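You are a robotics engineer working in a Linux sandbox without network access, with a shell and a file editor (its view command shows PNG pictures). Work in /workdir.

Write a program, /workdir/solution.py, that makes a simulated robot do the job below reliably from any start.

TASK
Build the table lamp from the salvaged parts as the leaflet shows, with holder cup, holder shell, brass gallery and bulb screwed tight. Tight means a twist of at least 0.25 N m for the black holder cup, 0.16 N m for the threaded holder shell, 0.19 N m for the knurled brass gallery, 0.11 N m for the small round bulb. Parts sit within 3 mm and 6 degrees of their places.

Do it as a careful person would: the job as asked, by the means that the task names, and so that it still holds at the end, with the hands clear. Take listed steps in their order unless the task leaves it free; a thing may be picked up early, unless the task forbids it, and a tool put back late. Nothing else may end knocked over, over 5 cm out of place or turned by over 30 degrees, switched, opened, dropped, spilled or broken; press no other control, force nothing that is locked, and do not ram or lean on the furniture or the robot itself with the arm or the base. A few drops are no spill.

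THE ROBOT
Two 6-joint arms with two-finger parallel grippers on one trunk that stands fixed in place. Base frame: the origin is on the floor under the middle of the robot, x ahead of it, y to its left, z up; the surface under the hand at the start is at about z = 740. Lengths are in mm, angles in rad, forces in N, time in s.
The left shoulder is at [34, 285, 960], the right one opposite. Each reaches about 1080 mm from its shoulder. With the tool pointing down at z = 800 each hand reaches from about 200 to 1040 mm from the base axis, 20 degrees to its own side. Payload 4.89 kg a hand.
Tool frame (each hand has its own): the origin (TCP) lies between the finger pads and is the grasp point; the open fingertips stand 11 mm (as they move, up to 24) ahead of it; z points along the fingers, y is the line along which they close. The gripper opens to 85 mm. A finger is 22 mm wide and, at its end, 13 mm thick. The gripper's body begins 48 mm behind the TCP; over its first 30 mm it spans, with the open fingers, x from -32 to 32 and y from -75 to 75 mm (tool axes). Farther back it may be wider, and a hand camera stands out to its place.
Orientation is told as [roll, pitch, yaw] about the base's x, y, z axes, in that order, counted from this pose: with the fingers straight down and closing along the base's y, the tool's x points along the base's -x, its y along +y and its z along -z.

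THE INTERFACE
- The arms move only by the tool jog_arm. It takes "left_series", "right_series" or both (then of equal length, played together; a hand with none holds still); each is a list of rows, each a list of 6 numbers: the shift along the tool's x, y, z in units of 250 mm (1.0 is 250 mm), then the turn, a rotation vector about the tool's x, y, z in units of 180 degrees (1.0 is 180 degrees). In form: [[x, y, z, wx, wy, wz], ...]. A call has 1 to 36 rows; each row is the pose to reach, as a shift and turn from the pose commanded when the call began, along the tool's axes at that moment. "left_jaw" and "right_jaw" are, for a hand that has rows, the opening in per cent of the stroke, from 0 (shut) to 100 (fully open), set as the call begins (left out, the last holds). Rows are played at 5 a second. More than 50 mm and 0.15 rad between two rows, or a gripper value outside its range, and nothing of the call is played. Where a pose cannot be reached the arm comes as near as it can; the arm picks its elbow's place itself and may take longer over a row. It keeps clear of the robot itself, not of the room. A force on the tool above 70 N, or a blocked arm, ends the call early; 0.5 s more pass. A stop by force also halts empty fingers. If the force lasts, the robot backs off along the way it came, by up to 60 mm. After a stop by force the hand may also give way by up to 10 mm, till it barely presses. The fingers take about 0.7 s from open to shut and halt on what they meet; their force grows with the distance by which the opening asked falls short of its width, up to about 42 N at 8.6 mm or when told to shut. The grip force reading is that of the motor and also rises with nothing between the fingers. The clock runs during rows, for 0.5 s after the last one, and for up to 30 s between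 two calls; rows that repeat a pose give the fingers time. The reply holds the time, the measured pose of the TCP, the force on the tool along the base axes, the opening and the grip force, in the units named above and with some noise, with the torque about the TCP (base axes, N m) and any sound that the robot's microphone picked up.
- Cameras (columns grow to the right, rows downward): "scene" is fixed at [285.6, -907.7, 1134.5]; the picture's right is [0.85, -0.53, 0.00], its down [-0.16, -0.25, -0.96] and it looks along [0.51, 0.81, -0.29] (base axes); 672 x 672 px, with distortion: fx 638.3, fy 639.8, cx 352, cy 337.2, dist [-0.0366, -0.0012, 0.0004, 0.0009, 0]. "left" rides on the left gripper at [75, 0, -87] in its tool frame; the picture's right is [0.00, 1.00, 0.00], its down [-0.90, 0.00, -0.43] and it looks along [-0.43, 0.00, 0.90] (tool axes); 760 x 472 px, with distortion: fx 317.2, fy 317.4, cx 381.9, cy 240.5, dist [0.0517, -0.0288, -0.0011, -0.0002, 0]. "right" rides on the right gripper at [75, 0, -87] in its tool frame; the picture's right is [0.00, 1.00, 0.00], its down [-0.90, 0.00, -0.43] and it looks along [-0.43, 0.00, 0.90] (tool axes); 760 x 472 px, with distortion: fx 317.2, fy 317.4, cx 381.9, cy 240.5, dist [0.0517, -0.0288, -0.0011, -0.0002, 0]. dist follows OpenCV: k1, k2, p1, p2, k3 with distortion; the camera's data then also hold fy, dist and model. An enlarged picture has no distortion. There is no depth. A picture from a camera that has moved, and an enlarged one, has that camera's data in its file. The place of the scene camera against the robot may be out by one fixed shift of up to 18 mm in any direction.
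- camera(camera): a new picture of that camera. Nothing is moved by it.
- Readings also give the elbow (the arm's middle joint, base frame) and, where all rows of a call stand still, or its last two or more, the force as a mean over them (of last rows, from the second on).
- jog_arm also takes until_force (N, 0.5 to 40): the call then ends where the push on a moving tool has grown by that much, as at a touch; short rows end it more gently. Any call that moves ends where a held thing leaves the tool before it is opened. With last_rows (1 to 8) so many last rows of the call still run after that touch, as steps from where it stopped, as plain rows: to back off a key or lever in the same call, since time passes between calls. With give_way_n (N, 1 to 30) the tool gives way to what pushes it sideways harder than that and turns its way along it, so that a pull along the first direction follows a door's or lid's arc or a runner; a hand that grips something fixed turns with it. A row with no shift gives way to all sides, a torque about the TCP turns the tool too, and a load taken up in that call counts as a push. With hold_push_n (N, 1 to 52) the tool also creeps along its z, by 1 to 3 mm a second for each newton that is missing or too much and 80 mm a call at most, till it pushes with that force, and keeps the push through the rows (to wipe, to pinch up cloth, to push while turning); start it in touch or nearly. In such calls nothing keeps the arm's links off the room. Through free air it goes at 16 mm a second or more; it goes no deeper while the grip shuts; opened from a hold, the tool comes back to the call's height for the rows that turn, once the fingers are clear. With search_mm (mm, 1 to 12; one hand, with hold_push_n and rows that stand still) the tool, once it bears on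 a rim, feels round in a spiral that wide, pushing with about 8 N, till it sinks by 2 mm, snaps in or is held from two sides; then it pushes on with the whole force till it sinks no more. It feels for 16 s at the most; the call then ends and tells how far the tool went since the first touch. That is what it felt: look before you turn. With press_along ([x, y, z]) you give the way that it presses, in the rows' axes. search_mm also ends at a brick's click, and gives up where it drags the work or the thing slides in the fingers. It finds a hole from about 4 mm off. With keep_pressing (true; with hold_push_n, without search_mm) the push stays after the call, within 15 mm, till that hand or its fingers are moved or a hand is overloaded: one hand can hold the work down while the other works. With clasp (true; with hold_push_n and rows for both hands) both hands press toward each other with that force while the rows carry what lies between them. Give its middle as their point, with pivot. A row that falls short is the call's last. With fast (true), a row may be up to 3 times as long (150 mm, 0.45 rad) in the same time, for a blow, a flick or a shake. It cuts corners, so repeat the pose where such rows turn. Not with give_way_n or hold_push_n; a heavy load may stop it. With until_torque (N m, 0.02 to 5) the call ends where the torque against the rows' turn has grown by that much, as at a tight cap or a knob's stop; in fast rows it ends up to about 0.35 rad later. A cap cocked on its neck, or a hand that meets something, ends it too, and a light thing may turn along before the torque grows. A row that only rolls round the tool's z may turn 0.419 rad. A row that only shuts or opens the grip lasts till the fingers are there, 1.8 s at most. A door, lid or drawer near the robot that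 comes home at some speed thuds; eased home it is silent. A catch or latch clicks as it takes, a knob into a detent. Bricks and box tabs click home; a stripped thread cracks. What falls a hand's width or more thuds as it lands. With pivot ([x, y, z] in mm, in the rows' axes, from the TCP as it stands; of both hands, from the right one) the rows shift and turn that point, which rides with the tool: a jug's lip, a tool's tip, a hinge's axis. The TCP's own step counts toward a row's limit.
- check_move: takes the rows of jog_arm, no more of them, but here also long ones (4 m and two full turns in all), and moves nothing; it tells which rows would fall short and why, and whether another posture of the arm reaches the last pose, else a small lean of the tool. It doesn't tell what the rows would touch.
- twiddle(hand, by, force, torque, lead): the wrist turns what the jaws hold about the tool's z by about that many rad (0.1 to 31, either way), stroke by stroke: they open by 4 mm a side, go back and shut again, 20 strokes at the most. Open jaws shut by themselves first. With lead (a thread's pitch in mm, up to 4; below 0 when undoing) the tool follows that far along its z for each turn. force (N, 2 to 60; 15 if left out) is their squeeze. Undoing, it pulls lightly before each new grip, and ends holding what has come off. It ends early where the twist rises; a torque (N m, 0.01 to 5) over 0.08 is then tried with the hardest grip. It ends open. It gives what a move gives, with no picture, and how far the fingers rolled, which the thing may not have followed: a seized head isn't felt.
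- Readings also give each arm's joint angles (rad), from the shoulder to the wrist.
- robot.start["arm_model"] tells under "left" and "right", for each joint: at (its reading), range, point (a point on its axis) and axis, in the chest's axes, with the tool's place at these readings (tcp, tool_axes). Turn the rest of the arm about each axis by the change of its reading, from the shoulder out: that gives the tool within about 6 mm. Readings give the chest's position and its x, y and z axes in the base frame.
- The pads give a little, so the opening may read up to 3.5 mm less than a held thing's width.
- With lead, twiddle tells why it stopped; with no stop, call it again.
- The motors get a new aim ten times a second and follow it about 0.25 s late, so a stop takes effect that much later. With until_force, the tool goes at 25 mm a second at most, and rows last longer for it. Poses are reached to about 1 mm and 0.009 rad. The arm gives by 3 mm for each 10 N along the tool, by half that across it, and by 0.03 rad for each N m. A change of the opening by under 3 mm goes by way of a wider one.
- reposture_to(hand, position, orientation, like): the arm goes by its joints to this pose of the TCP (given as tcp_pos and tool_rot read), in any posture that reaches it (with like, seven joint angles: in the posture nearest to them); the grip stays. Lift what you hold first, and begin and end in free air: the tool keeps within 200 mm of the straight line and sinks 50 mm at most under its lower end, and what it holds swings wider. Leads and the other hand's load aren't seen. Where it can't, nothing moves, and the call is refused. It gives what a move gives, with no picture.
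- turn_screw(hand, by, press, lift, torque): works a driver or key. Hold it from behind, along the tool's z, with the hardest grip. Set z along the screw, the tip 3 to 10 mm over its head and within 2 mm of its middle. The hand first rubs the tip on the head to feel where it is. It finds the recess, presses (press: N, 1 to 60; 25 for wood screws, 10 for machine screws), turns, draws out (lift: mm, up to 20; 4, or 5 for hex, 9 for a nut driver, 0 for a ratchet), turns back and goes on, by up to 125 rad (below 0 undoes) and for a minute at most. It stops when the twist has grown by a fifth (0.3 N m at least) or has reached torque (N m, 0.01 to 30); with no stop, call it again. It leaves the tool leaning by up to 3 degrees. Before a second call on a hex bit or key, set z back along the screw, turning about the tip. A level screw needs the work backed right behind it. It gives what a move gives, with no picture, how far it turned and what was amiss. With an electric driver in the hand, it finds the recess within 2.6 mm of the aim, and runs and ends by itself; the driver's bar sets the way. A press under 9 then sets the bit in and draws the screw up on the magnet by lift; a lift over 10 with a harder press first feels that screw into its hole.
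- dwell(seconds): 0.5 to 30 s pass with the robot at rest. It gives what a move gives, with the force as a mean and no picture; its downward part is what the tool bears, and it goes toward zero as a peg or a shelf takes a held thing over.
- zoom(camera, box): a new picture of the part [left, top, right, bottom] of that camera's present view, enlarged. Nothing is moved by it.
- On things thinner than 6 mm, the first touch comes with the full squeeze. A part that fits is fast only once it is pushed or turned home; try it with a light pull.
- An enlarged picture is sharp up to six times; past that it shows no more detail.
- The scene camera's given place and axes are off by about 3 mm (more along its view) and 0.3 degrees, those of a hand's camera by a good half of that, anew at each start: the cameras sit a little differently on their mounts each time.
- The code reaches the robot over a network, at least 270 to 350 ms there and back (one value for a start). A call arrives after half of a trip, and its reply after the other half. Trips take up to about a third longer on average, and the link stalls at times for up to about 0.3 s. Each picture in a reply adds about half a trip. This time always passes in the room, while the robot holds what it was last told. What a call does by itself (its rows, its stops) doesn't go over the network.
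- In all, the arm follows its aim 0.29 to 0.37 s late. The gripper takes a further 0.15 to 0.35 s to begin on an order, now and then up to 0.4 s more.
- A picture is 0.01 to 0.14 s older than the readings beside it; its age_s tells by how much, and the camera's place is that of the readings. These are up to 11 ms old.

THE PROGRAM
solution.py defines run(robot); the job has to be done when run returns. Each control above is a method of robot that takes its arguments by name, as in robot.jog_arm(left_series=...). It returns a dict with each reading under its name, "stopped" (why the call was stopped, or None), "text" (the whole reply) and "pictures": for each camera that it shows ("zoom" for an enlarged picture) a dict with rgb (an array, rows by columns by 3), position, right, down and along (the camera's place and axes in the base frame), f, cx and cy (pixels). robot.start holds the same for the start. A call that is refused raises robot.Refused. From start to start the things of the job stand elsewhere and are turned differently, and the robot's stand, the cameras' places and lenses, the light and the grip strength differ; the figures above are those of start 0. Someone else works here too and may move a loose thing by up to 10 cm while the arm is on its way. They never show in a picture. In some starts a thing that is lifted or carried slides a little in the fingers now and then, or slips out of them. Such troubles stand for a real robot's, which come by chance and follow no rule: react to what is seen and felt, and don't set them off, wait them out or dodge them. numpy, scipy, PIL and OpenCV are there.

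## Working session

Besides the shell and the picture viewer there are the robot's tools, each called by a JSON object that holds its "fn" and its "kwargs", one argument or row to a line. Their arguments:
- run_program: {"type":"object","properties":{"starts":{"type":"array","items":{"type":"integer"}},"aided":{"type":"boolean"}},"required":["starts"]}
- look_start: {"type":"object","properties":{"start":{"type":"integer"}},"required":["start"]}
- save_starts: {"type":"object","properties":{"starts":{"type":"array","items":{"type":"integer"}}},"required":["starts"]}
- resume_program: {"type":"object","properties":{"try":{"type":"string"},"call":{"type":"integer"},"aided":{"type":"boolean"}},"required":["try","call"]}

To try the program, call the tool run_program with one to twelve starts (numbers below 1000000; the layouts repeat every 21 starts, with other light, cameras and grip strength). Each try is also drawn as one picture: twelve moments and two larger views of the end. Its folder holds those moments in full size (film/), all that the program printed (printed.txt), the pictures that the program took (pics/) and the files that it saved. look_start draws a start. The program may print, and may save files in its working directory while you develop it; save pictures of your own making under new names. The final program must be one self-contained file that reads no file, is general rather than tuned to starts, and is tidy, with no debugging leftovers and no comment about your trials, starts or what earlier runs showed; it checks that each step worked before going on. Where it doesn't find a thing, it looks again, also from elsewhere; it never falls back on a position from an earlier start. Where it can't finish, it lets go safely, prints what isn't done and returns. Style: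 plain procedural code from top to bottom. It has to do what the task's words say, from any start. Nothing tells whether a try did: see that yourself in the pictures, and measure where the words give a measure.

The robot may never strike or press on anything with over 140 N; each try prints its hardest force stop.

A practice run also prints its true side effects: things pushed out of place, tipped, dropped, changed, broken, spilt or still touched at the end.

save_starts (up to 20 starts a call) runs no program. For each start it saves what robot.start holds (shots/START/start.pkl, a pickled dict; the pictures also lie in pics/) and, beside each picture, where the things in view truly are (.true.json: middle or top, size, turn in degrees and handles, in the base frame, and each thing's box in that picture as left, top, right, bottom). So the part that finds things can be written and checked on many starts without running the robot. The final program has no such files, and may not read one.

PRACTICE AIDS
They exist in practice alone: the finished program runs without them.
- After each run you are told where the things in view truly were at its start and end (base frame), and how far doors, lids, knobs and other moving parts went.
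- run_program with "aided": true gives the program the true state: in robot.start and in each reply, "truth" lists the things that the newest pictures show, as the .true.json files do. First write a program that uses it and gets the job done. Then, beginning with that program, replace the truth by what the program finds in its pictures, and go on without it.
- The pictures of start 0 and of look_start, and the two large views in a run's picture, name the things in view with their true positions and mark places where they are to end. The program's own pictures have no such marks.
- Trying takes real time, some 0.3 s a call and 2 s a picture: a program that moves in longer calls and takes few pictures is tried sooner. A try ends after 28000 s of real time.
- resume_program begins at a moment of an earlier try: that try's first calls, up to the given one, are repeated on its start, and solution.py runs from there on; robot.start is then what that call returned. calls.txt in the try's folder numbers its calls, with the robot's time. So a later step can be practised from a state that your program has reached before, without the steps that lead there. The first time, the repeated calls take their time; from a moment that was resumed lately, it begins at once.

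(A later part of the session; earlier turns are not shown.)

{"fn": "run_program", "kwargs": {
  "starts": [0,2,3,4,5,7,9,12,14,16,17,18],
  "aided": true
}}

```text
start 0: the program ran to its end; ended at 66 s after 36 calls; force stops 0; side effects: none; picture: runs/011_start0/film.png
truly, at the start (base frame, mm): cast iron lamp base middle [823.0, -72.0, 816.0], turned -95.0 degrees; brass foot cup middle [749.0, 319.0, 746.0], turned 39.0 degrees; turned oak barrel middle [665.0, -306.0, 752.0], turned 100.0 degrees; brown reel insulator middle [726.0, 192.0, 754.0], turned -59.0 degrees; white porcelain disc middle [725.0, -197.0, 747.0], turned -7.0 degrees; green glazed ball middle [618.0, -41.0, 754.0], turned 66.0 degrees; brass neck sleeve middle [651.0, -177.0, 747.0], turned -59.0 degrees; porcelain holder insert middle [816.0, -354.0, 753.0], turned -23.0 degrees; cream glass shade middle [701.0, -484.0, 780.0], turned -121.0 degrees; black holder cup middle [778.0, -278.0, 754.0], turned 74.0 degrees; threaded holder shell middle [854.0, 147.0, 759.0], turned -60.0 degrees; knurled brass gallery middle [904.0, -454.0, 748.0], turned 14.0 degrees; small round bulb middle [711.0, -22.0, 776.0], turned 88.0 degrees
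truly, at the end (base frame, mm): cast iron lamp base middle [823.0, -72.0, 816.0], turned -95.0 degrees; brass foot cup middle [749.0, 319.0, 746.0], turned 39.0 degrees; turned oak barrel middle [665.0, -306.0, 752.0], turned 100.0 degrees; brown reel insulator middle [726.0, 192.0, 754.0], turned -59.0 degrees; white porcelain disc middle [725.0, -197.0, 747.0], turned -7.0 degrees; green glazed ball middle [618.0, -41.0, 754.0], turned 66.0 degrees; brass neck sleeve middle [651.0, -177.0, 747.0], turned -59.0 degrees; porcelain holder insert middle [816.0, -354.0, 753.0], turned -23.0 degrees; cream glass shade middle [701.0, -484.0, 780.0], turned -121.0 degrees; black holder cup middle [778.0, -278.0, 754.0], turned 74.0 degrees; threaded holder shell middle [854.0, 147.0, 759.0], turned -60.0 degrees; knurled brass gallery middle [904.0, -454.0, 748.0], turned 14.0 degrees; small round bulb middle [711.0, -22.0, 776.0], turned 88.0 degrees
 t 6.2 p [ 617.5  352.8 1049.5] err [-2.5  2.8 -0.5] rot err [0. 0. 0.] F [0.0, 0.0, 0.9] T [-0.01, -0.03, 0.0] gap 85.0 gf 0.0 stop None
 t 10.4 p [ 618.6  102.3 1050.2] err [-1.4  2.3  0.2] rot err [0. 0. 0.] F [-0.5, 0.1, -0.5] T [0.03, 0.04, -0.02] gap 85.0 gf 0.1 stop None
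 t 16.3 p [ 760.3  100.4 1030.1] err [0.3 0.4 0.1] rot err [1.31 0.92 0.34] F [-0.8, -0.3, 0.8] T [-0.01, -0.02, 0.0] gap 85.0 gf 0.1 stop None
 t 20.4 p [ 797.2  351.6 1028.4] err [-2.8  1.6 -1.6] rot err [-0.09 -0.1  -1.46] F [-0.8, 0.1, 0.1] T [0.0, 0.03, -0.01] gap 85.0 gf 0.0 stop None
 t 30.4 p [700.4 299.6 999.1] err [ 0.4 -0.4 -0.9] rot err [-0.33  0.06  1.33] F [-0.6, 0.0, 0.4] T [0.01, 0.03, 0.02] gap 85.0 gf 0.1 stop None
 t 37.3 p [ 621.8 -350.7 1050.3] err [ 1.8 -0.7  0.3] rot err [0. 0. 0.] F [-0.4, -0.3, 0.0] T [0.0, 0.0, 0.03] gap 85.0 gf 0.0 stop None
 t 41.6 p [ 619.4  -99.8 1049.5] err [-0.6  0.2 -0.5] rot err [0. 0. 0.] F [-0.1, -0.4, -0.4] T [-0.02, 0.01, 0.0] gap 85.0 gf 0.2 stop None
 t 47.6 p [ 758.6 -100.9 1029.2] err [-1.4 -0.9 -0.8] rot err [-1.31  0.92 -0.34] F [0.0, -0.1, -0.6] T [-0.02, 0.0, -0.01] gap 85.0 gf 0.1 stop None
 t 51.7 p [ 798.3 -349.  1028.8] err [-1.7  1.  -1.2] rot err [-2.42 -2.21 -3.83] F [-0.3, 0.3, 0.5] T [-0.03, -0.01, 0.01] gap 85.0 gf 0.0 stop None
 t 61.6 p [ 700.3 -300.7  999.8] err [ 0.3 -0.7 -0.2] rot err [ 5.56 -0.88 -4.49] F [0.5, 0.5, -0.5] T [0.01, 0.0, 0.01] gap 85.0 gf 0.1 stop None

start 2: the program ran to its end; ended at 64 s after 36 calls; force stops 0; side effects: none; picture: runs/011_start2/film.png
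truly, at the start (base frame, mm): cast iron lamp base middle [840.0, -153.0, 816.0], turned -106.0 degrees; brass foot cup middle [602.0, -87.0, 746.0], turned 43.0 degrees; turned oak barrel middle [844.0, -507.0, 752.0], turned 137.0 degrees; brown reel insulator middle [828.0, 136.0, 754.0], turned -65.0 degrees; white porcelain disc middle [857.0, -417.0, 747.0], turned -78.0 degrees; green glazed ball middle [688.0, -36.0, 754.0], turned 101.0 degrees; brass neck sleeve middle [710.0, -172.0, 747.0], turned 128.0 degrees; porcelain holder insert middle [660.0, -403.0, 753.0], turned -114.0 degrees; cream glass shade middle [630.0, -261.0, 780.0], turned -58.0 degrees; black holder cup middle [737.0, -285.0, 754.0], turned 102.0 degrees; threaded holder shell middle [707.0, 196.0, 759.0], turned -85.0 degrees; knurled brass gallery middle [742.0, -547.0, 748.0], turned 150.0 degrees; small round bulb middle [719.0, 42.0, 776.0], turned 19.0 degrees
truly, at the end (base frame, mm): cast iron lamp base middle [840.0, -153.0, 816.0], turned -106.0 degrees; brass foot cup middle [602.0, -87.0, 746.0], turned 43.0 degrees; turned oak barrel middle [844.0, -507.0, 752.0], turned 137.0 degrees; brown reel insulator middle [828.0, 136.0, 754.0], turned -65.0 degrees; white porcelain disc middle [857.0, -417.0, 747.0], turned -78.0 degrees; green glazed ball middle [688.0, -36.0, 754.0], turned 101.0 degrees; brass neck sleeve middle [710.0, -172.0, 747.0], turned 128.0 degrees; porcelain holder insert middle [660.0, -403.0, 753.0], turned -114.0 degrees; cream glass shade middle [630.0, -261.0, 780.0], turned -58.0 degrees; black holder cup middle [737.0, -285.0, 754.0], turned 102.0 degrees; threaded holder shell middle [707.0, 196.0, 759.0], turned -85.0 degrees; knurled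 brass gallery middle [742.0, -547.0, 748.0], turned 150.0 degrees; small round bulb middle [719.0, 42.0, 776.0], turned 19.0 degrees
 t 5.9 p [ 619.3  349.8 1050.6] err [-0.7 -0.2  0.6] rot err [0. 0. 0.] F [-0.5, -0.2, 0.1] T [-0.03, 0.02, -0.01] gap 85.3 gf 0.0 stop None
 t 10.1 p [ 618.8  100.3 1050.1] err [-1.2  0.3  0.1] rot err [0. 0. 0.] F [0.0, 0.4, 0.4] T [-0.05, 0.01, 0.01] gap 85.3 gf 0.0 stop None
 t 15.8 p [ 759.7   99.3 1030.7] err [-0.3 -0.7  0.7] rot err [-1.5   3.18  0.34] F [-0.7, -0.2, -0.7] T [0.0, 0.0, 0.01] gap 85.3 gf 0.1 stop None
 t 20.0 p [ 799.8  350.9 1029.9] err [-0.2  0.9 -0.1] rot err [-1.34  0.95  2.39] F [0.3, 0.8, 0.5] T [0.0, 0.02, -0.03] gap 85.3 gf 0.1 stop None
 t 29.7 p [ 700.   300.9 1000.7] err [0.  0.9 0.7] rot err [0.97 1.67 2.18] F [0.0, -0.1, 0.0] T [0.01, 0.0, -0.02] gap 85.3 gf 0.0 stop None
 t 36.4 p [ 620.3 -349.5 1051.2] err [0.3 0.5 1.2] rot err [-1.  0.  0.] F [-0.3, -0.1, 0.4] T [-0.02, 0.0, -0.03] gap 85.0 gf 0.1 stop None
 t 40.5 p [ 619.9  -99.5 1049.2] err [-0.1  0.5 -0.8] rot err [-1.  0.  0.] F [-0.7, 0.0, -0.9] T [0.02, 0.0, 0.04] gap 85.0 gf 0.0 stop None
 t 46.4 p [ 759.7  -99.7 1031. ] err [-0.3  0.3  1. ] rot err [ 3.78 -0.53  2.66] F [0.2, 0.6, 0.0] T [-0.05, 0.01, -0.03] gap 85.0 gf 0.1 stop None
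 t 50.2 p [ 801.2 -350.1 1031. ] err [ 1.2 -0.1  1. ] rot err [ 0.77 -3.45  2.31] F [-0.8, 0.9, -0.2] T [0.03, -0.01, -0.01] gap 85.0 gf 0.0 stop None
 t 59.9 p [ 700.1 -299.8  999.8] err [ 0.1  0.2 -0.2] rot err [ 0.64 -1.73  0.52] F [-0.4, -0.2, 0.3] T [-0.01, -0.02, 0.03] gap 85.0 gf 0.1 stop None

start 3: the program ran to its end; ended at 69 s after 36 calls; force stops 0; side effects: none; picture: runs/011_start3/film.png
truly, at the start (base frame, mm): cast iron lamp base middle [718.0, -187.0, 816.0], turned -86.0 degrees; brass foot cup middle [762.0, 83.0, 746.0], turned -170.0 degrees; turned oak barrel middle [767.0, -518.0, 752.0], turned 31.0 degrees; brown reel insulator middle [889.0, 197.0, 754.0], turned 49.0 degrees; white porcelain disc middle [860.0, -278.0, 747.0], turned -126.0 degrees; green glazed ball middle [876.0, -158.0, 754.0], turned 116.0 degrees; brass neck sleeve middle [609.0, -25.0, 747.0], turned 31.0 degrees; porcelain holder insert middle [757.0, -449.0, 753.0], turned -173.0 degrees; cream glass shade middle [663.0, -382.0, 780.0], turned -149.0 degrees; black holder cup middle [591.0, -124.0, 754.0], turned -26.0 degrees; threaded holder shell middle [737.0, 196.0, 759.0], turned 157.0 degrees; knurled brass gallery middle [790.0, -365.0, 748.0], turned -72.0 degrees; small round bulb middle [716.0, -22.0, 776.0], turned -10.0 degrees; wooden bulb stand middle [880.0, -10.0, 751.0], turned -90.0 degrees
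truly, at the end (base frame, mm): cast iron lamp base middle [718.0, -187.0, 816.0], turned -86.0 degrees; brass foot cup middle [762.0, 83.0, 746.0], turned -170.0 degrees; turned oak barrel middle [767.0, -518.0, 752.0], turned 31.0 degrees; brown reel insulator middle [889.0, 197.0, 754.0], turned 49.0 degrees; white porcelain disc middle [860.0, -278.0, 747.0], turned -126.0 degrees; green glazed ball middle [876.0, -158.0, 754.0], turned 116.0 degrees; brass neck sleeve middle [609.0, -25.0, 747.0], turned 31.0 degrees; porcelain holder insert middle [757.0, -449.0, 753.0], turned -173.0 degrees; cream glass shade middle [663.0, -382.0, 780.0], turned -149.0 degrees; black holder cup middle [591.0, -124.0, 754.0], turned -26.0 degrees; threaded holder shell middle [737.0, 196.0, 759.0], turned 157.0 degrees; knurled brass gallery middle [790.0, -365.0, 748.0], turned -72.0 degrees; small round bulb middle [716.0, -22.0, 776.0], turned -10.0 degrees
 t 7.5 p [ 620.5  350.1 1049.3] err [ 0.5  0.1 -0.7] rot err [0. 0. 0.] F [0.6, 0.8, 0.5] T [0.0, 0.02, 0.02] gap 85.0 gf 0.1 stop None
 t 11.8 p [ 619.8  101.  1051.1] err [-0.2  1.   1.1] rot err [0. 0. 0.] F [-0.1, 1.0, 0.0] T [0.01, 0.01, -0.01] gap 85.0 gf 0.0 stop None
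 t 17.7 p [ 759.6  100.6 1030.1] err [-0.4  0.6  0.1] rot err [1.31 0.92 3.34] F [-0.4, 0.4, 0.5] T [-0.02, -0.01, 0.0] gap 85.0 gf 0.0 stop None
 t 22.7 p [ 799.9  349.4 1030.4] err [-0.1 -0.6  0.4] rot err [-2.6   2.    1.24] F [-0.4, -0.2, 0.8] T [0.02, 0.02, -0.04] gap 85.0 gf 0.1 stop None
 t 32.9 p [699.7 299.3 999.6] err [-0.3 -0.7 -0.4] rot err [-3.28  0.57  3.33] F [-0.3, 0.6, 0.2] T [0.0, 0.0, -0.04] gap 85.0 gf 0.1 stop None
 t 39.9 p [ 620.2 -349.5 1050.4] err [0.2 0.5 0.4] rot err [0. 0. 0.] F [0.2, -0.4, 0.0] T [0.03, 0.03, 0.02] gap 85.1 gf 0.0 stop None
 t 44.2 p [ 618.9  -99.8 1050.3] err [-1.1  0.2  0.3] rot err [0. 0. 0.] F [-0.6, 0.2, -0.2] T [-0.01, -0.01, 0.02] gap 85.1 gf 0.1 stop None
 t 50.5 p [ 759.7  -99.9 1029.3] err [-0.3  0.1 -0.7] rot err [-1.81  0.21  1.16] F [-0.2, 0.4, -0.1] T [0.0, 0.0, 0.02] gap 85.1 gf 0.0 stop None
 t 54.6 p [ 800.8 -349.8 1030.7] err [0.8 0.2 0.7] rot err [ 3.91 -2.11  1.61] F [0.4, -0.3, -0.3] T [-0.02, 0.02, 0.01] gap 85.1 gf 0.1 stop None
 t 64.7 p [ 700.4 -300.3  999.7] err [ 0.4 -0.3 -0.3] rot err [0.33 0.06 1.67] F [-0.2, 0.8, -0.5] T [0.01, -0.03, 0.02] gap 85.1 gf 0.0 stop None

start 4: the program ran to its end; ended at 67 s after 36 calls; force stops 0; side effects: none; picture: runs/011_start4/film.png
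truly, at the start (base frame, mm): cast iron lamp base middle [731.0, -30.0, 816.0], turned -177.0 degrees; brass foot cup middle [791.0, 132.0, 746.0], turned -126.0 degrees; turned oak barrel middle [682.0, 107.0, 752.0], turned -47.0 degrees; brown reel insulator middle [859.0, 3.0, 754.0], turned 0.0 degrees; white porcelain disc middle [775.0, -408.0, 747.0], turned -88.0 degrees; green glazed ball middle [610.0, -105.0, 754.0], turned -18.0 degrees; brass neck sleeve middle [689.0, 224.0, 747.0], turned -108.0 degrees; porcelain holder insert middle [848.0, -250.0, 753.0], turned -124.0 degrees; cream glass shade middle [833.0, -168.0, 780.0], turned -48.0 degrees; black holder cup middle [742.0, -272.0, 754.0], turned -12.0 degrees; threaded holder shell middle [663.0, 380.0, 759.0], turned 71.0 degrees; knurled brass gallery middle [864.0, -357.0, 748.0], turned -151.0 degrees; small round bulb middle [824.0, 262.0, 776.0], turned -162.0 degrees
truly, at the end (base frame, mm): cast iron lamp base middle [731.0, -30.0, 816.0], turned -177.0 degrees; brass foot cup middle [791.0, 132.0, 746.0], turned -126.0 degrees; turned oak barrel middle [682.0, 107.0, 752.0], turned -47.0 degrees; brown reel insulator middle [859.0, 3.0, 754.0], turned 0.0 degrees; white porcelain disc middle [775.0, -408.0, 747.0], turned -88.0 degrees; green glazed ball middle [610.0, -105.0, 754.0], turned -18.0 degrees; brass neck sleeve middle [689.0, 224.0, 747.0], turned -108.0 degrees; porcelain holder insert middle [848.0, -250.0, 753.0], turned -124.0 degrees; cream glass shade middle [833.0, -168.0, 780.0], turned -48.0 degrees; black holder cup middle [742.0, -272.0, 754.0], turned -12.0 degrees; threaded holder shell middle [663.0, 380.0, 759.0], turned 71.0 degrees; knurled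 brass gallery middle [864.0, -357.0, 748.0], turned -151.0 degrees; small round bulb middle [824.0, 262.0, 776.0], turned -162.0 degrees
 t 6.1 p [ 619.   350.8 1048.4] err [-1.   0.8 -1.6] rot err [0. 0. 0.] F [-0.4, -0.5, -0.7] T [0.0, -0.03, -0.02] gap 85.3 gf 0.0 stop None
 t 10.1 p [ 621.9  100.2 1048. ] err [ 1.9  0.2 -2. ] rot err [0. 0. 0.] F [0.5, -0.8, -0.3] T [0.01, 0.01, -0.02] gap 85.3 gf 0.0 stop None
 t 16.0 p [ 759.    99.3 1029.7] err [-1.  -0.7 -0.3] rot err [-2.79 -1.95 -1.66] F [0.4, 1.0, 1.3] T [0.0, 0.01, -0.02] gap 85.3 gf 0.1 stop None
 t 20.0 p [ 801.6  353.1 1029.7] err [ 1.6  3.1 -0.3] rot err [ 1.17 -1.16 -2.31] F [-0.2, -0.9, -0.2] T [0.02, -0.03, -0.01] gap 85.3 gf 0.2 stop None
 t 31.8 p [ 699.7  300.  1000.2] err [-0.3  0.   0.2] rot err [ 0.86 -4.75  0.21] F [-0.5, -0.2, -0.5] T [-0.03, -0.01, 0.01] gap 85.3 gf 0.2 stop None
 t 38.8 p [ 619.4 -351.  1050.6] err [-0.6 -1.   0.6] rot err [0. 0. 0.] F [-0.4, -0.4, -0.1] T [0.01, -0.01, 0.03] gap 85.3 gf 0.1 stop None
 t 42.9 p [ 620.1  -99.4 1049.9] err [ 0.1  0.6 -0.1] rot err [0. 0. 0.] F [-0.6, -0.3, 0.3] T [0.01, -0.05, 0.0] gap 85.3 gf 0.0 stop None
 t 48.7 p [ 760.9 -100.9 1029.9] err [ 0.9 -0.9 -0.1] rot err [ 1.15 -0.8   1.66] F [0.3, 0.1, -1.0] T [0.0, -0.03, -0.02] gap 85.3 gf 0.1 stop None
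 t 52.8 p [ 799.1 -349.2 1031. ] err [-0.9  0.8  1. ] rot err [ 0.73 -0.87  0.46] F [0.4, 0.6, -0.3] T [0.01, 0.01, -0.02] gap 85.3 gf 0.0 stop None
 t 62.7 p [ 699.6 -298.9  999.7] err [-0.4  1.1 -0.3] rot err [-0.34 -1.9   0.52] F [-0.5, 0.0, -0.8] T [0.01, 0.0, 0.0] gap 85.3 gf 0.0 stop None

start 5: the program ran to its end; ended at 66 s after 36 calls; force stops 0; side effects: none; picture: runs/011_start5/film.png
truly, at the start (base frame, mm): cast iron lamp base middle [854.0, 57.0, 816.0], turned -10.0 degrees; brass foot cup middle [851.0, 322.0, 746.0], turned 125.0 degrees; turned oak barrel middle [841.0, -173.0, 752.0], turned -110.0 degrees; brown reel insulator middle [634.0, 414.0, 754.0], turned -46.0 degrees; white porcelain disc middle [667.0, -149.0, 747.0], turned 23.0 degrees; green glazed ball middle [738.0, 71.0, 754.0], turned 90.0 degrees; brass neck sleeve middle [692.0, 324.0, 747.0], turned 124.0 degrees; porcelain holder insert middle [597.0, -18.0, 753.0], turned 64.0 degrees; cream glass shade middle [709.0, -308.0, 780.0], turned -50.0 degrees; black holder cup middle [916.0, -78.0, 754.0], turned -162.0 degrees; threaded holder shell middle [675.0, 146.0, 759.0], turned -170.0 degrees; knurled brass gallery middle [818.0, -93.0, 748.0], turned 13.0 degrees; small round bulb middle [693.0, 253.0, 776.0], turned 27.0 degrees; wooden bulb stand middle [880.0, 190.0, 751.0], turned -90.0 degrees
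truly, at the end (base frame, mm): cast iron lamp base middle [854.0, 57.0, 816.0], turned -10.0 degrees; brass foot cup middle [851.0, 322.0, 746.0], turned 125.0 degrees; turned oak barrel middle [841.0, -173.0, 752.0], turned -110.0 degrees; brown reel insulator middle [634.0, 414.0, 754.0], turned -46.0 degrees; white porcelain disc middle [667.0, -149.0, 747.0], turned 23.0 degrees; green glazed ball middle [738.0, 71.0, 754.0], turned 90.0 degrees; brass neck sleeve middle [692.0, 324.0, 747.0], turned 124.0 degrees; porcelain holder insert middle [597.0, -18.0, 753.0], turned 64.0 degrees; cream glass shade middle [709.0, -308.0, 780.0], turned -50.0 degrees; black holder cup middle [916.0, -78.0, 754.0], turned -162.0 degrees; threaded holder shell middle [675.0, 146.0, 759.0], turned -170.0 degrees; knurled brass gallery middle [818.0, -93.0, 748.0], turned 13.0 degrees; small round bulb middle [693.0, 253.0, 776.0], turned 27.0 degrees
 t 6.7 p [ 620.5  349.4 1050.1] err [ 0.5 -0.6  0.1] rot err [0. 0. 0.] F [0.4, -0.3, 0.5] T [-0.01, 0.02, -0.02] gap 85.2 gf 0.0 stop None
 t 10.8 p [ 618.9  102.1 1050.8] err [-1.1  2.1  0.8] rot err [0. 0. 0.] F [-0.2, 0.0, -0.3] T [0.03, 0.01, -0.02] gap 85.2 gf 0.1 stop None
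 t 16.8 p [ 759.8  100.6 1030.4] err [-0.2  0.6  0.4] rot err [-0.98 -2.79 -0.66] F [0.0, 0.0, 0.1] T [-0.02, 0.03, -0.01] gap 85.2 gf 0.1 stop None
 t 20.9 p [ 799.6  351.  1031. ] err [-0.4  1.   1. ] rot err [ 1.23  4.01 -2.6 ] F [0.0, 0.1, -1.2] T [0.0, -0.01, 0.03] gap 85.2 gf 0.1 stop None
 t 30.8 p [ 699.8  300.1 1000.3] err [-0.2  0.1  0.3] rot err [-0.8  -2.62  1.06] F [-0.6, 0.0, 0.5] T [0.01, -0.02, -0.05] gap 85.2 gf 0.0 stop None
 t 37.8 p [ 618.8 -350.3 1050.5] err [-1.2 -0.3  0.5] rot err [0. 0. 0.] F [0.1, -0.1, -0.3] T [-0.03, -0.03, 0.03] gap 85.2 gf 0.1 stop None
 t 42.0 p [ 618.1 -100.6 1050.5] err [-1.9 -0.6  0.5] rot err [0. 0. 0.] F [0.2, -0.5, -0.3] T [0.04, 0.0, -0.01] gap 85.2 gf 0.0 stop None
 t 47.8 p [ 760.3 -100.1 1030.3] err [ 0.3 -0.1  0.3] rot err [-2.3  -0.5  -1.34] F [0.8, -0.5, 0.4] T [0.0, 0.0, 0.02] gap 85.2 gf 0.0 stop None
 t 51.9 p [ 800.3 -351.  1031. ] err [ 0.3 -1.   1. ] rot err [1.97 1.48 5.18] F [-1.0, 1.2, 0.0] T [-0.02, 0.02, -0.01] gap 85.2 gf 0.0 stop None
 t 61.8 p [ 700.  -299.8  999.3] err [ 0.   0.2 -0.7] rot err [ 1.31  0.23 -0.33] F [-0.4, 0.1, -0.9] T [0.02, 0.01, 0.03] gap 85.2 gf 0.1 stop None

start 7: the program ran to its end; ended at 65 s after 36 calls; force stops 0; side effects: none; picture: runs/011_start7/film.png
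truly, at the start (base frame, mm): cast iron lamp base middle [856.0, 96.0, 816.0], turned -77.0 degrees; brass foot cup middle [749.0, 244.0, 746.0], turned -141.0 degrees; turned oak barrel middle [704.0, -227.0, 752.0], turned -141.0 degrees; brown reel insulator middle [892.0, 435.0, 754.0], turned -87.0 degrees; white porcelain disc middle [1024.0, 24.0, 747.0], turned -51.0 degrees; green glazed ball middle [1025.0, -69.0, 754.0], turned -136.0 degrees; brass neck sleeve middle [729.0, -43.0, 747.0], turned 51.0 degrees; porcelain holder insert middle [861.0, -229.0, 753.0], turned 80.0 degrees; cream glass shade middle [928.0, -85.0, 780.0], turned -22.0 degrees; black holder cup middle [793.0, -308.0, 754.0], turned -20.0 degrees; threaded holder shell middle [735.0, 363.0, 759.0], turned 22.0 degrees; knurled brass gallery middle [790.0, -177.0, 748.0], turned -4.0 degrees; small round bulb middle [927.0, 258.0, 776.0], turned -118.0 degrees
truly, at the end (base frame, mm): cast iron lamp base middle [856.0, 96.0, 816.0], turned -77.0 degrees; brass foot cup middle [749.0, 244.0, 746.0], turned -141.0 degrees; turned oak barrel middle [704.0, -227.0, 752.0], turned -141.0 degrees; brown reel insulator middle [892.0, 435.0, 754.0], turned -87.0 degrees; white porcelain disc middle [1024.0, 24.0, 747.0], turned -51.0 degrees; green glazed ball middle [1025.0, -69.0, 754.0], turned -136.0 degrees; brass neck sleeve middle [729.0, -43.0, 747.0], turned 51.0 degrees; porcelain holder insert middle [861.0, -229.0, 753.0], turned 80.0 degrees; cream glass shade middle [928.0, -85.0, 780.0], turned -22.0 degrees; black holder cup middle [793.0, -308.0, 754.0], turned -20.0 degrees; threaded holder shell middle [735.0, 363.0, 759.0], turned 22.0 degrees; knurled brass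 gallery middle [790.0, -177.0, 748.0], turned -4.0 degrees; small round bulb middle [927.0, 258.0, 776.0], turned -118.0 degrees
 t 6.2 p [ 618.1  350.  1050.7] err [-1.9  0.   0.7] rot err [0. 0. 0.] F [0.4, 0.0, 0.0] T [0.02, 0.0, -0.02] gap 85.2 gf 0.1 stop None
 t 10.1 p [ 620.6   99.8 1049.4] err [ 0.6 -0.2 -0.6] rot err [0. 0. 0.] F [0.0, 0.3, 0.4] T [-0.02, 0.01, 0.04] gap 85.2 gf 0.0 stop None
 t 15.8 p [ 760.4  100.2 1029.8] err [ 0.4  0.2 -0.2] rot err [-3.78 -0.53 -2.66] F [-0.1, 0.2, 0.0] T [0.0, -0.01, -0.02] gap 85.2 gf 0.1 stop None
 t 19.7 p [ 800.4  350.9 1029.6] err [ 0.4  0.9 -0.4] rot err [-0.06  2.48  0.39] F [0.6, 0.0, 0.2] T [0.03, 0.0, 0.0] gap 85.2 gf 0.1 stop None
 t 29.3 p [699.3 300.  999.9] err [-0.7  0.  -0.1] rot err [-1.63 -1.55 -2.51] F [-0.4, -0.6, 0.4] T [0.0, 0.04, 0.03] gap 85.2 gf 0.0 stop None
 t 35.9 p [ 621.4 -348.5 1050.2] err [1.4 1.5 0.2] rot err [0. 0. 0.] F [0.0, 0.8, -0.3] T [-0.04, 0.0, -0.01] gap 85.2 gf 0.0 stop None
 t 41.5 p [ 619.3  -97.2 1047.7] err [-0.7  2.8 -2.3] rot err [0. 0. 0.] F [-0.6, 0.0, -0.4] T [0.05, 0.02, 0.0] gap 85.2 gf 0.1 stop None
 t 47.2 p [ 759.7 -100.5 1029.6] err [-0.3 -0.5 -0.4] rot err [-2.95  2.06  0.66] F [0.4, -0.3, 0.3] T [-0.01, 0.03, 0.0] gap 85.2 gf 0.1 stop None
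 t 51.1 p [ 800.  -347.8 1030.2] err [0.  2.2 0.2] rot err [1.97 1.47 0.18] F [-0.3, -0.1, 0.1] T [-0.02, 0.01, -0.01] gap 85.2 gf 0.0 stop None
 t 60.7 p [ 699.9 -299.5  999.4] err [-0.1  0.5 -0.6] rot err [-1.33 -2.07  0.52] F [-0.2, 0.8, 0.4] T [0.02, 0.0, -0.01] gap 85.2 gf 0.0 stop None

start 9: the program ran to its end; ended at 68 s after 36 calls; force stops 0; side effects: none; picture: runs/011_start9/film.png
truly, at the start (base frame, mm): cast iron lamp base middle [695.0, 155.0, 816.0], turned -173.0 degrees; brass foot cup middle [847.0, 1.0, 746.0], turned 176.0 degrees; turned oak barrel middle [713.0, -237.0, 752.0], turned -164.0 degrees; brown reel insulator middle [696.0, 317.0, 754.0], turned -119.0 degrees; white porcelain disc middle [684.0, -351.0, 747.0], turned -23.0 degrees; green glazed ball middle [567.0, 106.0, 754.0], turned 16.0 degrees; brass neck sleeve middle [657.0, -30.0, 747.0], turned 93.0 degrees; porcelain holder insert middle [565.0, -6.0, 753.0], turned -32.0 degrees; cream glass shade middle [611.0, -172.0, 780.0], turned 21.0 degrees; black holder cup middle [866.0, 88.0, 754.0], turned 142.0 degrees; threaded holder shell middle [800.0, 436.0, 759.0], turned -93.0 degrees; knurled brass gallery middle [760.0, -137.0, 748.0], turned 12.0 degrees; small round bulb middle [605.0, 276.0, 776.0], turned 167.0 degrees
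truly, at the end (base frame, mm): cast iron lamp base middle [695.0, 155.0, 816.0], turned -173.0 degrees; brass foot cup middle [847.0, 1.0, 746.0], turned 176.0 degrees; turned oak barrel middle [713.0, -237.0, 752.0], turned -164.0 degrees; brown reel insulator middle [696.0, 317.0, 754.0], turned -119.0 degrees; white porcelain disc middle [684.0, -351.0, 747.0], turned -23.0 degrees; green glazed ball middle [567.0, 106.0, 754.0], turned 16.0 degrees; brass neck sleeve middle [657.0, -30.0, 747.0], turned 93.0 degrees; porcelain holder insert middle [565.0, -6.0, 753.0], turned -32.0 degrees; cream glass shade middle [611.0, -172.0, 780.0], turned 21.0 degrees; black holder cup middle [866.0, 88.0, 754.0], turned 142.0 degrees; threaded holder shell middle [800.0, 436.0, 759.0], turned -93.0 degrees; knurled brass gallery middle [760.0, -137.0, 748.0], turned 12.0 degrees; small round bulb middle [605.0, 276.0, 776.0], turned 167.0 degrees
 t 6.6 p [ 619.4  350.7 1050.1] err [-0.6  0.7  0.1] rot err [0. 0. 0.] F [0.4, -0.5, 0.0] T [-0.03, 0.02, 0.0] gap 85.3 gf 0.1 stop None
 t 10.9 p [ 618.6  101.7 1050.3] err [-1.4  1.7  0.3] rot err [0. 0. 0.] F [0.1, 0.2, -0.2] T [-0.05, -0.01, 0.02] gap 85.3 gf 0.2 stop None
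 t 17.0 p [ 759.6  100.1 1029.4] err [-0.4  0.1 -0.6] rot err [-2.    3.89 -0.16] F [0.1, 0.0, 0.6] T [-0.01, 0.02, 0.0] gap 85.3 gf 0.0 stop None
 t 21.4 p [ 800.1  350.7 1031.7] err [0.1 0.7 1.7] rot err [-0.09 -0.1  -0.46] F [-0.4, 0.1, -0.1] T [0.02, 0.03, 0.04] gap 85.3 gf 0.2 stop None
 t 31.5 p [699.1 300.4 999.7] err [-0.9  0.4 -0.3] rot err [-3.75 -2.11  1.07] F [0.5, -1.0, -0.4] T [0.02, -0.02, -0.03] gap 85.3 gf 0.0 stop None
 t 38.7 p [ 619.6 -349.8 1051.2] err [-0.4  0.2  1.2] rot err [0. 0. 0.] F [0.2, -0.2, -0.1] T [0.03, 0.01, 0.01] gap 85.1 gf 0.2 stop None
 t 43.0 p [ 620.3  -99.8 1049.5] err [ 0.3  0.2 -0.5] rot err [0. 0. 0.] F [0.2, 0.4, -0.5] T [-0.01, -0.02, -0.01] gap 85.1 gf 0.0 stop None
 t 49.1 p [ 760.2 -100.4 1031.4] err [ 0.2 -0.4  1.4] rot err [-1.31  0.92 -1.34] F [0.7, 0.3, -0.1] T [0.0, 0.01, -0.02] gap 85.1 gf 0.1 stop None
 t 53.5 p [ 800.7 -349.8 1031.6] err [0.7 0.2 1.6] rot err [ 0.12 -2.69  2.31] F [-0.7, 0.2, 0.5] T [-0.02, 0.03, 0.03] gap 85.1 gf 0.1 stop None
 t 63.7 p [ 700.4 -299.6 1000.6] err [0.4 0.4 0.6] rot err [-1.02 -3.86 -1.64] F [-0.1, -0.2, -0.3] T [0.0, 0.0, -0.01] gap 85.1 gf 0.0 stop None

start 12: the program ran to its end; ended at 68 s after 36 calls; force stops 0; side effects: none; picture: runs/011_start12/film.png
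truly, at the start (base frame, mm): cast iron lamp base middle [750.0, -246.0, 816.0], turned -96.0 degrees; brass foot cup middle [974.0, 221.0, 746.0], turned -167.0 degrees; turned oak barrel middle [896.0, -503.0, 752.0], turned 45.0 degrees; brown reel insulator middle [710.0, 343.0, 754.0], turned 19.0 degrees; white porcelain disc middle [938.0, -370.0, 747.0], turned 46.0 degrees; green glazed ball middle [739.0, 99.0, 754.0], turned 119.0 degrees; brass neck sleeve middle [813.0, 132.0, 747.0], turned -81.0 degrees; porcelain holder insert middle [916.0, -196.0, 753.0], turned 17.0 degrees; cream glass shade middle [879.0, -30.0, 780.0], turned 16.0 degrees; black holder cup middle [698.0, -3.0, 754.0], turned -134.0 degrees; threaded holder shell middle [804.0, 226.0, 759.0], turned -17.0 degrees; knurled brass gallery middle [698.0, -392.0, 748.0], turned -171.0 degrees; small round bulb middle [725.0, -86.0, 776.0], turned 94.0 degrees; wooden bulb stand middle [930.0, 90.0, 751.0], turned -90.0 degrees
truly, at the end (base frame, mm): cast iron lamp base middle [750.0, -246.0, 816.0], turned -96.0 degrees; brass foot cup middle [974.0, 221.0, 746.0], turned -167.0 degrees; turned oak barrel middle [896.0, -503.0, 752.0], turned 45.0 degrees; brown reel insulator middle [710.0, 343.0, 754.0], turned 19.0 degrees; white porcelain disc middle [938.0, -370.0, 747.0], turned 46.0 degrees; green glazed ball middle [739.0, 99.0, 754.0], turned 119.0 degrees; brass neck sleeve middle [813.0, 132.0, 747.0], turned -81.0 degrees; porcelain holder insert middle [916.0, -196.0, 753.0], turned 17.0 degrees; cream glass shade middle [879.0, -30.0, 780.0], turned 16.0 degrees; black holder cup middle [698.0, -3.0, 754.0], turned -134.0 degrees; threaded holder shell middle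 [804.0, 226.0, 759.0], turned -17.0 degrees; knurled brass gallery middle [698.0, -392.0, 748.0], turned -171.0 degrees; small round bulb middle [725.0, -86.0, 776.0], turned 94.0 degrees
 t 6.8 p [ 619.7  350.1 1049.9] err [-0.3  0.1 -0.1] rot err [0. 0. 0.] F [0.0, -0.4, 1.6] T [-0.01, 0.03, 0.01] gap 85.1 gf 0.0 stop None
 t 11.2 p [ 619.6  101.5 1050.3] err [-0.4  1.5  0.3] rot err [0. 0. 0.] F [0.1, 0.1, -0.2] T [0.01, -0.02, -0.01] gap 85.1 gf 0.0 stop None
 t 17.4 p [ 759.8  100.  1029.4] err [-0.2  0.  -0.6] rot err [ 2.3  -0.5  -0.66] F [-1.3, 0.0, 0.4] T [-0.02, -0.01, -0.01] gap 85.1 gf 0.1 stop None
 t 21.6 p [ 799.1  350.  1029.4] err [-0.9  0.  -0.6] rot err [ 1.2   1.43 -0.46] F [0.2, 0.0, -0.4] T [0.05, 0.01, 0.01] gap 85.1 gf 0.1 stop None
 t 31.8 p [699.4 299.3 999.9] err [-0.6 -0.7 -0.1] rot err [-0.02  1.84  4.17] F [-0.1, -0.1, 0.6] T [0.0, 0.01, 0.05] gap 85.1 gf 0.2 stop None
 t 38.8 p [ 620. -350. 1050.] err [0. 0. 0.] rot err [0. 0. 1.] F [-1.0, -0.3, 0.3] T [-0.03, 0.0, 0.02] gap 85.4 gf 0.1 stop None
 t 43.2 p [ 619.5 -100.  1050.2] err [-0.5  0.   0.2] rot err [0. 0. 1.] F [-0.7, 1.1, -0.3] T [0.0, 0.04, -0.01] gap 85.4 gf 0.0 stop None
 t 49.4 p [ 761.   -99.8 1029.7] err [ 1.   0.2 -0.3] rot err [1.   2.47 0.16] F [0.7, 0.3, 0.4] T [-0.04, 0.01, 0.0] gap 85.4 gf 0.0 stop None
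 t 53.7 p [ 800.  -349.5 1031.1] err [0.  0.5 1.1] rot err [ 0.05  3.78 -1.82] F [-0.5, 0.9, 0.2] T [-0.01, 0.0, 0.01] gap 85.4 gf 0.0 stop None
 t 63.8 p [ 699.6 -299.8 1000.2] err [-0.4  0.2  0.2] rot err [-3.93  1.15 -1.18] F [-0.4, -0.5, 0.6] T [-0.01, -0.05, -0.02] gap 85.4 gf 0.3 stop None

start 14: the program ran to its end; ended at 63 s after 36 calls; force stops 0; side effects: none; picture: runs/011_start14/film.png
truly, at the start (base frame, mm): cast iron lamp base middle [757.0, -26.0, 816.0], turned -176.0 degrees; brass foot cup middle [703.0, 227.0, 746.0], turned 62.0 degrees; turned oak barrel middle [777.0, -193.0, 752.0], turned -90.0 degrees; brown reel insulator middle [607.0, 28.0, 754.0], turned -56.0 degrees; white porcelain disc middle [909.0, 2.0, 747.0], turned -98.0 degrees; green glazed ball middle [819.0, 312.0, 754.0], turned 16.0 degrees; brass neck sleeve middle [756.0, 82.0, 747.0], turned -63.0 degrees; porcelain holder insert middle [637.0, -396.0, 753.0], turned 131.0 degrees; cream glass shade middle [898.0, -134.0, 780.0], turned 42.0 degrees; black holder cup middle [642.0, -98.0, 754.0], turned -121.0 degrees; threaded holder shell middle [623.0, 174.0, 759.0], turned -95.0 degrees; knurled brass gallery middle [688.0, -246.0, 748.0], turned -48.0 degrees; small round bulb middle [739.0, 341.0, 776.0], turned -103.0 degrees
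truly, at the end (base frame, mm): cast iron lamp base middle [757.0, -26.0, 816.0], turned -176.0 degrees; brass foot cup middle [703.0, 227.0, 746.0], turned 62.0 degrees; turned oak barrel middle [777.0, -193.0, 752.0], turned -90.0 degrees; brown reel insulator middle [607.0, 28.0, 754.0], turned -56.0 degrees; white porcelain disc middle [909.0, 2.0, 747.0], turned -98.0 degrees; green glazed ball middle [819.0, 312.0, 754.0], turned 16.0 degrees; brass neck sleeve middle [756.0, 82.0, 747.0], turned -63.0 degrees; porcelain holder insert middle [637.0, -396.0, 753.0], turned 131.0 degrees; cream glass shade middle [898.0, -134.0, 780.0], turned 42.0 degrees; black holder cup middle [642.0, -98.0, 754.0], turned -121.0 degrees; threaded holder shell middle [623.0, 174.0, 759.0], turned -95.0 degrees; knurled brass gallery middle [688.0, -246.0, 748.0], turned -48.0 degrees; small round bulb middle [739.0, 341.0, 776.0], turned -103.0 degrees
 t 5.6 p [ 620.1  350.6 1049.3] err [ 0.1  0.6 -0.7] rot err [0. 0. 0.] F [0.0, 0.5, -0.1] T [-0.03, 0.0, -0.01] gap 85.1 gf 0.0 stop None
 t 9.5 p [ 620.3   99.9 1051.2] err [ 0.3 -0.1  1.2] rot err [0. 0. 0.] F [0.2, -0.3, 0.7] T [0.02, 0.02, 0.0] gap 85.1 gf 0.1 stop None
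 t 15.3 p [ 760.8  100.1 1030.1] err [0.8 0.1 0.1] rot err [-1.82  1.9  -0.16] F [-0.6, -0.2, 0.0] T [0.0, -0.03, -0.03] gap 85.1 gf 0.0 stop None
 t 19.3 p [ 798.9  350.1 1030.8] err [-1.1  0.1  0.8] rot err [ 0.5  -3.21 -2.74] F [0.7, 0.2, -0.2] T [0.0, 0.01, 0.01] gap 85.1 gf 0.0 stop None
 t 29.1 p [ 700.3  299.6 1000.5] err [ 0.3 -0.4  0.5] rot err [ 1.01 -3.86 -1.36] F [-0.3, 0.2, -0.5] T [0.03, 0.02, -0.01] gap 85.1 gf 0.1 stop None
 t 35.9 p [ 621.6 -350.1 1050.8] err [ 1.6 -0.1  0.8] rot err [0. 0. 0.] F [1.0, -0.2, 0.3] T [-0.02, 0.01, -0.03] gap 85.3 gf 0.1 stop None
 t 39.8 p [ 619.5 -100.  1049.9] err [-0.5  0.  -0.1] rot err [0. 0. 0.] F [0.3, 0.6, -0.6] T [0.02, 0.04, 0.02] gap 85.3 gf 0.1 stop None
 t 45.5 p [ 760.2 -100.2 1029.3] err [ 0.2 -0.2 -0.7] rot err [-3.29 -1.93  3.66] F [-0.6, 0.2, 1.0] T [-0.01, 0.02, 0.01] gap 85.3 gf 0.0 stop None
 t 49.5 p [ 800.5 -350.2 1028.2] err [ 0.5 -0.2 -1.8] rot err [-1.13 -3.74  1.16] F [0.0, 0.1, 0.1] T [0.0, 0.0, -0.04] gap 85.3 gf 0.0 stop None
 t 59.1 p [ 699.7 -299.7 1000.1] err [-0.3  0.3  0.1] rot err [-1.64 -0.29 -3.33] F [-0.9, -0.2, -0.5] T [0.03, -0.02, 0.01] gap 85.3 gf 0.0 stop None

start 16: the program ran to its end; ended at 66 s after 36 calls; force stops 0; side effects: none; picture: runs/011_start16/film.png
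truly, at the start (base frame, mm): cast iron lamp base middle [881.0, -97.0, 816.0], turned 33.0 degrees; brass foot cup middle [871.0, 288.0, 746.0], turned -91.0 degrees; turned oak barrel middle [795.0, -427.0, 752.0], turned -175.0 degrees; brown reel insulator middle [746.0, 68.0, 754.0], turned -58.0 degrees; white porcelain disc middle [791.0, -310.0, 747.0], turned -8.0 degrees; green glazed ball middle [808.0, 181.0, 754.0], turned 63.0 degrees; brass neck sleeve middle [931.0, 223.0, 747.0], turned 155.0 degrees; porcelain holder insert middle [1091.0, -368.0, 753.0], turned 161.0 degrees; cream glass shade middle [854.0, -537.0, 780.0], turned 43.0 degrees; black holder cup middle [738.0, -65.0, 754.0], turned -86.0 degrees; threaded holder shell middle [733.0, 253.0, 759.0], turned -66.0 degrees; knurled brass gallery middle [970.0, -256.0, 748.0], turned -90.0 degrees; small round bulb middle [982.0, 134.0, 776.0], turned 139.0 degrees
truly, at the end (base frame, mm): cast iron lamp base middle [881.0, -97.0, 816.0], turned 33.0 degrees; brass foot cup middle [871.0, 288.0, 746.0], turned -91.0 degrees; turned oak barrel middle [795.0, -427.0, 752.0], turned -175.0 degrees; brown reel insulator middle [746.0, 68.0, 754.0], turned -58.0 degrees; white porcelain disc middle [791.0, -310.0, 747.0], turned -8.0 degrees; green glazed ball middle [808.0, 181.0, 754.0], turned 63.0 degrees; brass neck sleeve middle [931.0, 223.0, 747.0], turned 155.0 degrees; porcelain holder insert middle [1091.0, -368.0, 753.0], turned 161.0 degrees; cream glass shade middle [854.0, -537.0, 780.0], turned 43.0 degrees; black holder cup middle [738.0, -65.0, 754.0], turned -86.0 degrees; threaded holder shell middle [733.0, 253.0, 759.0], turned -66.0 degrees; knurled brass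 gallery middle [970.0, -256.0, 748.0], turned -90.0 degrees; small round bulb middle [982.0, 134.0, 776.0], turned 139.0 degrees
 t 5.8 p [ 620.8  351.5 1050.8] err [0.8 1.5 0.8] rot err [0. 0. 0.] F [-0.3, -0.1, 0.4] T [0.0, 0.0, 0.0] gap 85.3 gf 0.0 stop None
 t 11.6 p [ 620.3  100.4 1048.5] err [ 0.3  0.4 -1.5] rot err [0. 0. 0.] F [-0.5, -0.8, 0.3] T [0.0, -0.02, 0.0] gap 85.3 gf 0.0 stop None
 t 17.6 p [ 760.1  100.3 1030.6] err [0.1 0.3 0.6] rot err [-5.42 -1.68 -2.67] F [-0.7, -1.2, 0.7] T [-0.02, 0.05, 0.01] gap 85.3 gf 0.0 stop None
 t 21.6 p [ 800.2  348.3 1030. ] err [ 0.2 -1.7  0. ] rot err [ 0.5  -3.22 -3.74] F [-0.5, -0.4, -0.2] T [0.03, -0.02, -0.03] gap 85.3 gf 0.0 stop None
 t 31.4 p [699.1 300.2 999.6] err [-0.9  0.2 -0.4] rot err [ 3.15 -3.31  2.06] F [0.1, -0.4, 0.1] T [0.02, 0.01, 0.01] gap 85.3 gf 0.0 stop None
 t 38.4 p [ 619.1 -349.9 1050.2] err [-0.9  0.1  0.2] rot err [0. 0. 0.] F [0.7, -0.8, 0.3] T [0.0, 0.01, 0.0] gap 85.1 gf 0.1 stop None
 t 42.6 p [ 618.6 -101.1 1049.3] err [-1.4 -1.1 -0.7] rot err [0. 0. 0.] F [0.5, -0.5, 1.0] T [-0.03, -0.01, -0.01] gap 85.1 gf 0.0 stop None
 t 48.5 p [ 760.9 -100.  1029.6] err [ 0.9  0.  -0.4] rot err [1.32 1.19 2.66] F [-0.4, -0.3, -0.1] T [-0.01, -0.01, -0.03] gap 85.1 gf 0.1 stop None
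 t 52.5 p [ 801.2 -350.1 1029.9] err [ 1.2 -0.1 -0.1] rot err [0.67 4.3  1.75] F [0.7, 0.2, 0.6] T [0.0, 0.01, -0.02] gap 85.1 gf 0.0 stop None
 t 62.3 p [ 699.7 -299.2  999.6] err [-0.3  0.8 -0.4] rot err [-4.6  -0.81 -1.33] F [-0.1, 0.0, 0.5] T [-0.03, 0.01, -0.01] gap 85.1 gf 0.1 stop None

start 17: the program ran to its end; ended at 66 s after 36 calls; force stops 0; side effects: none; picture: runs/011_start17/film.png
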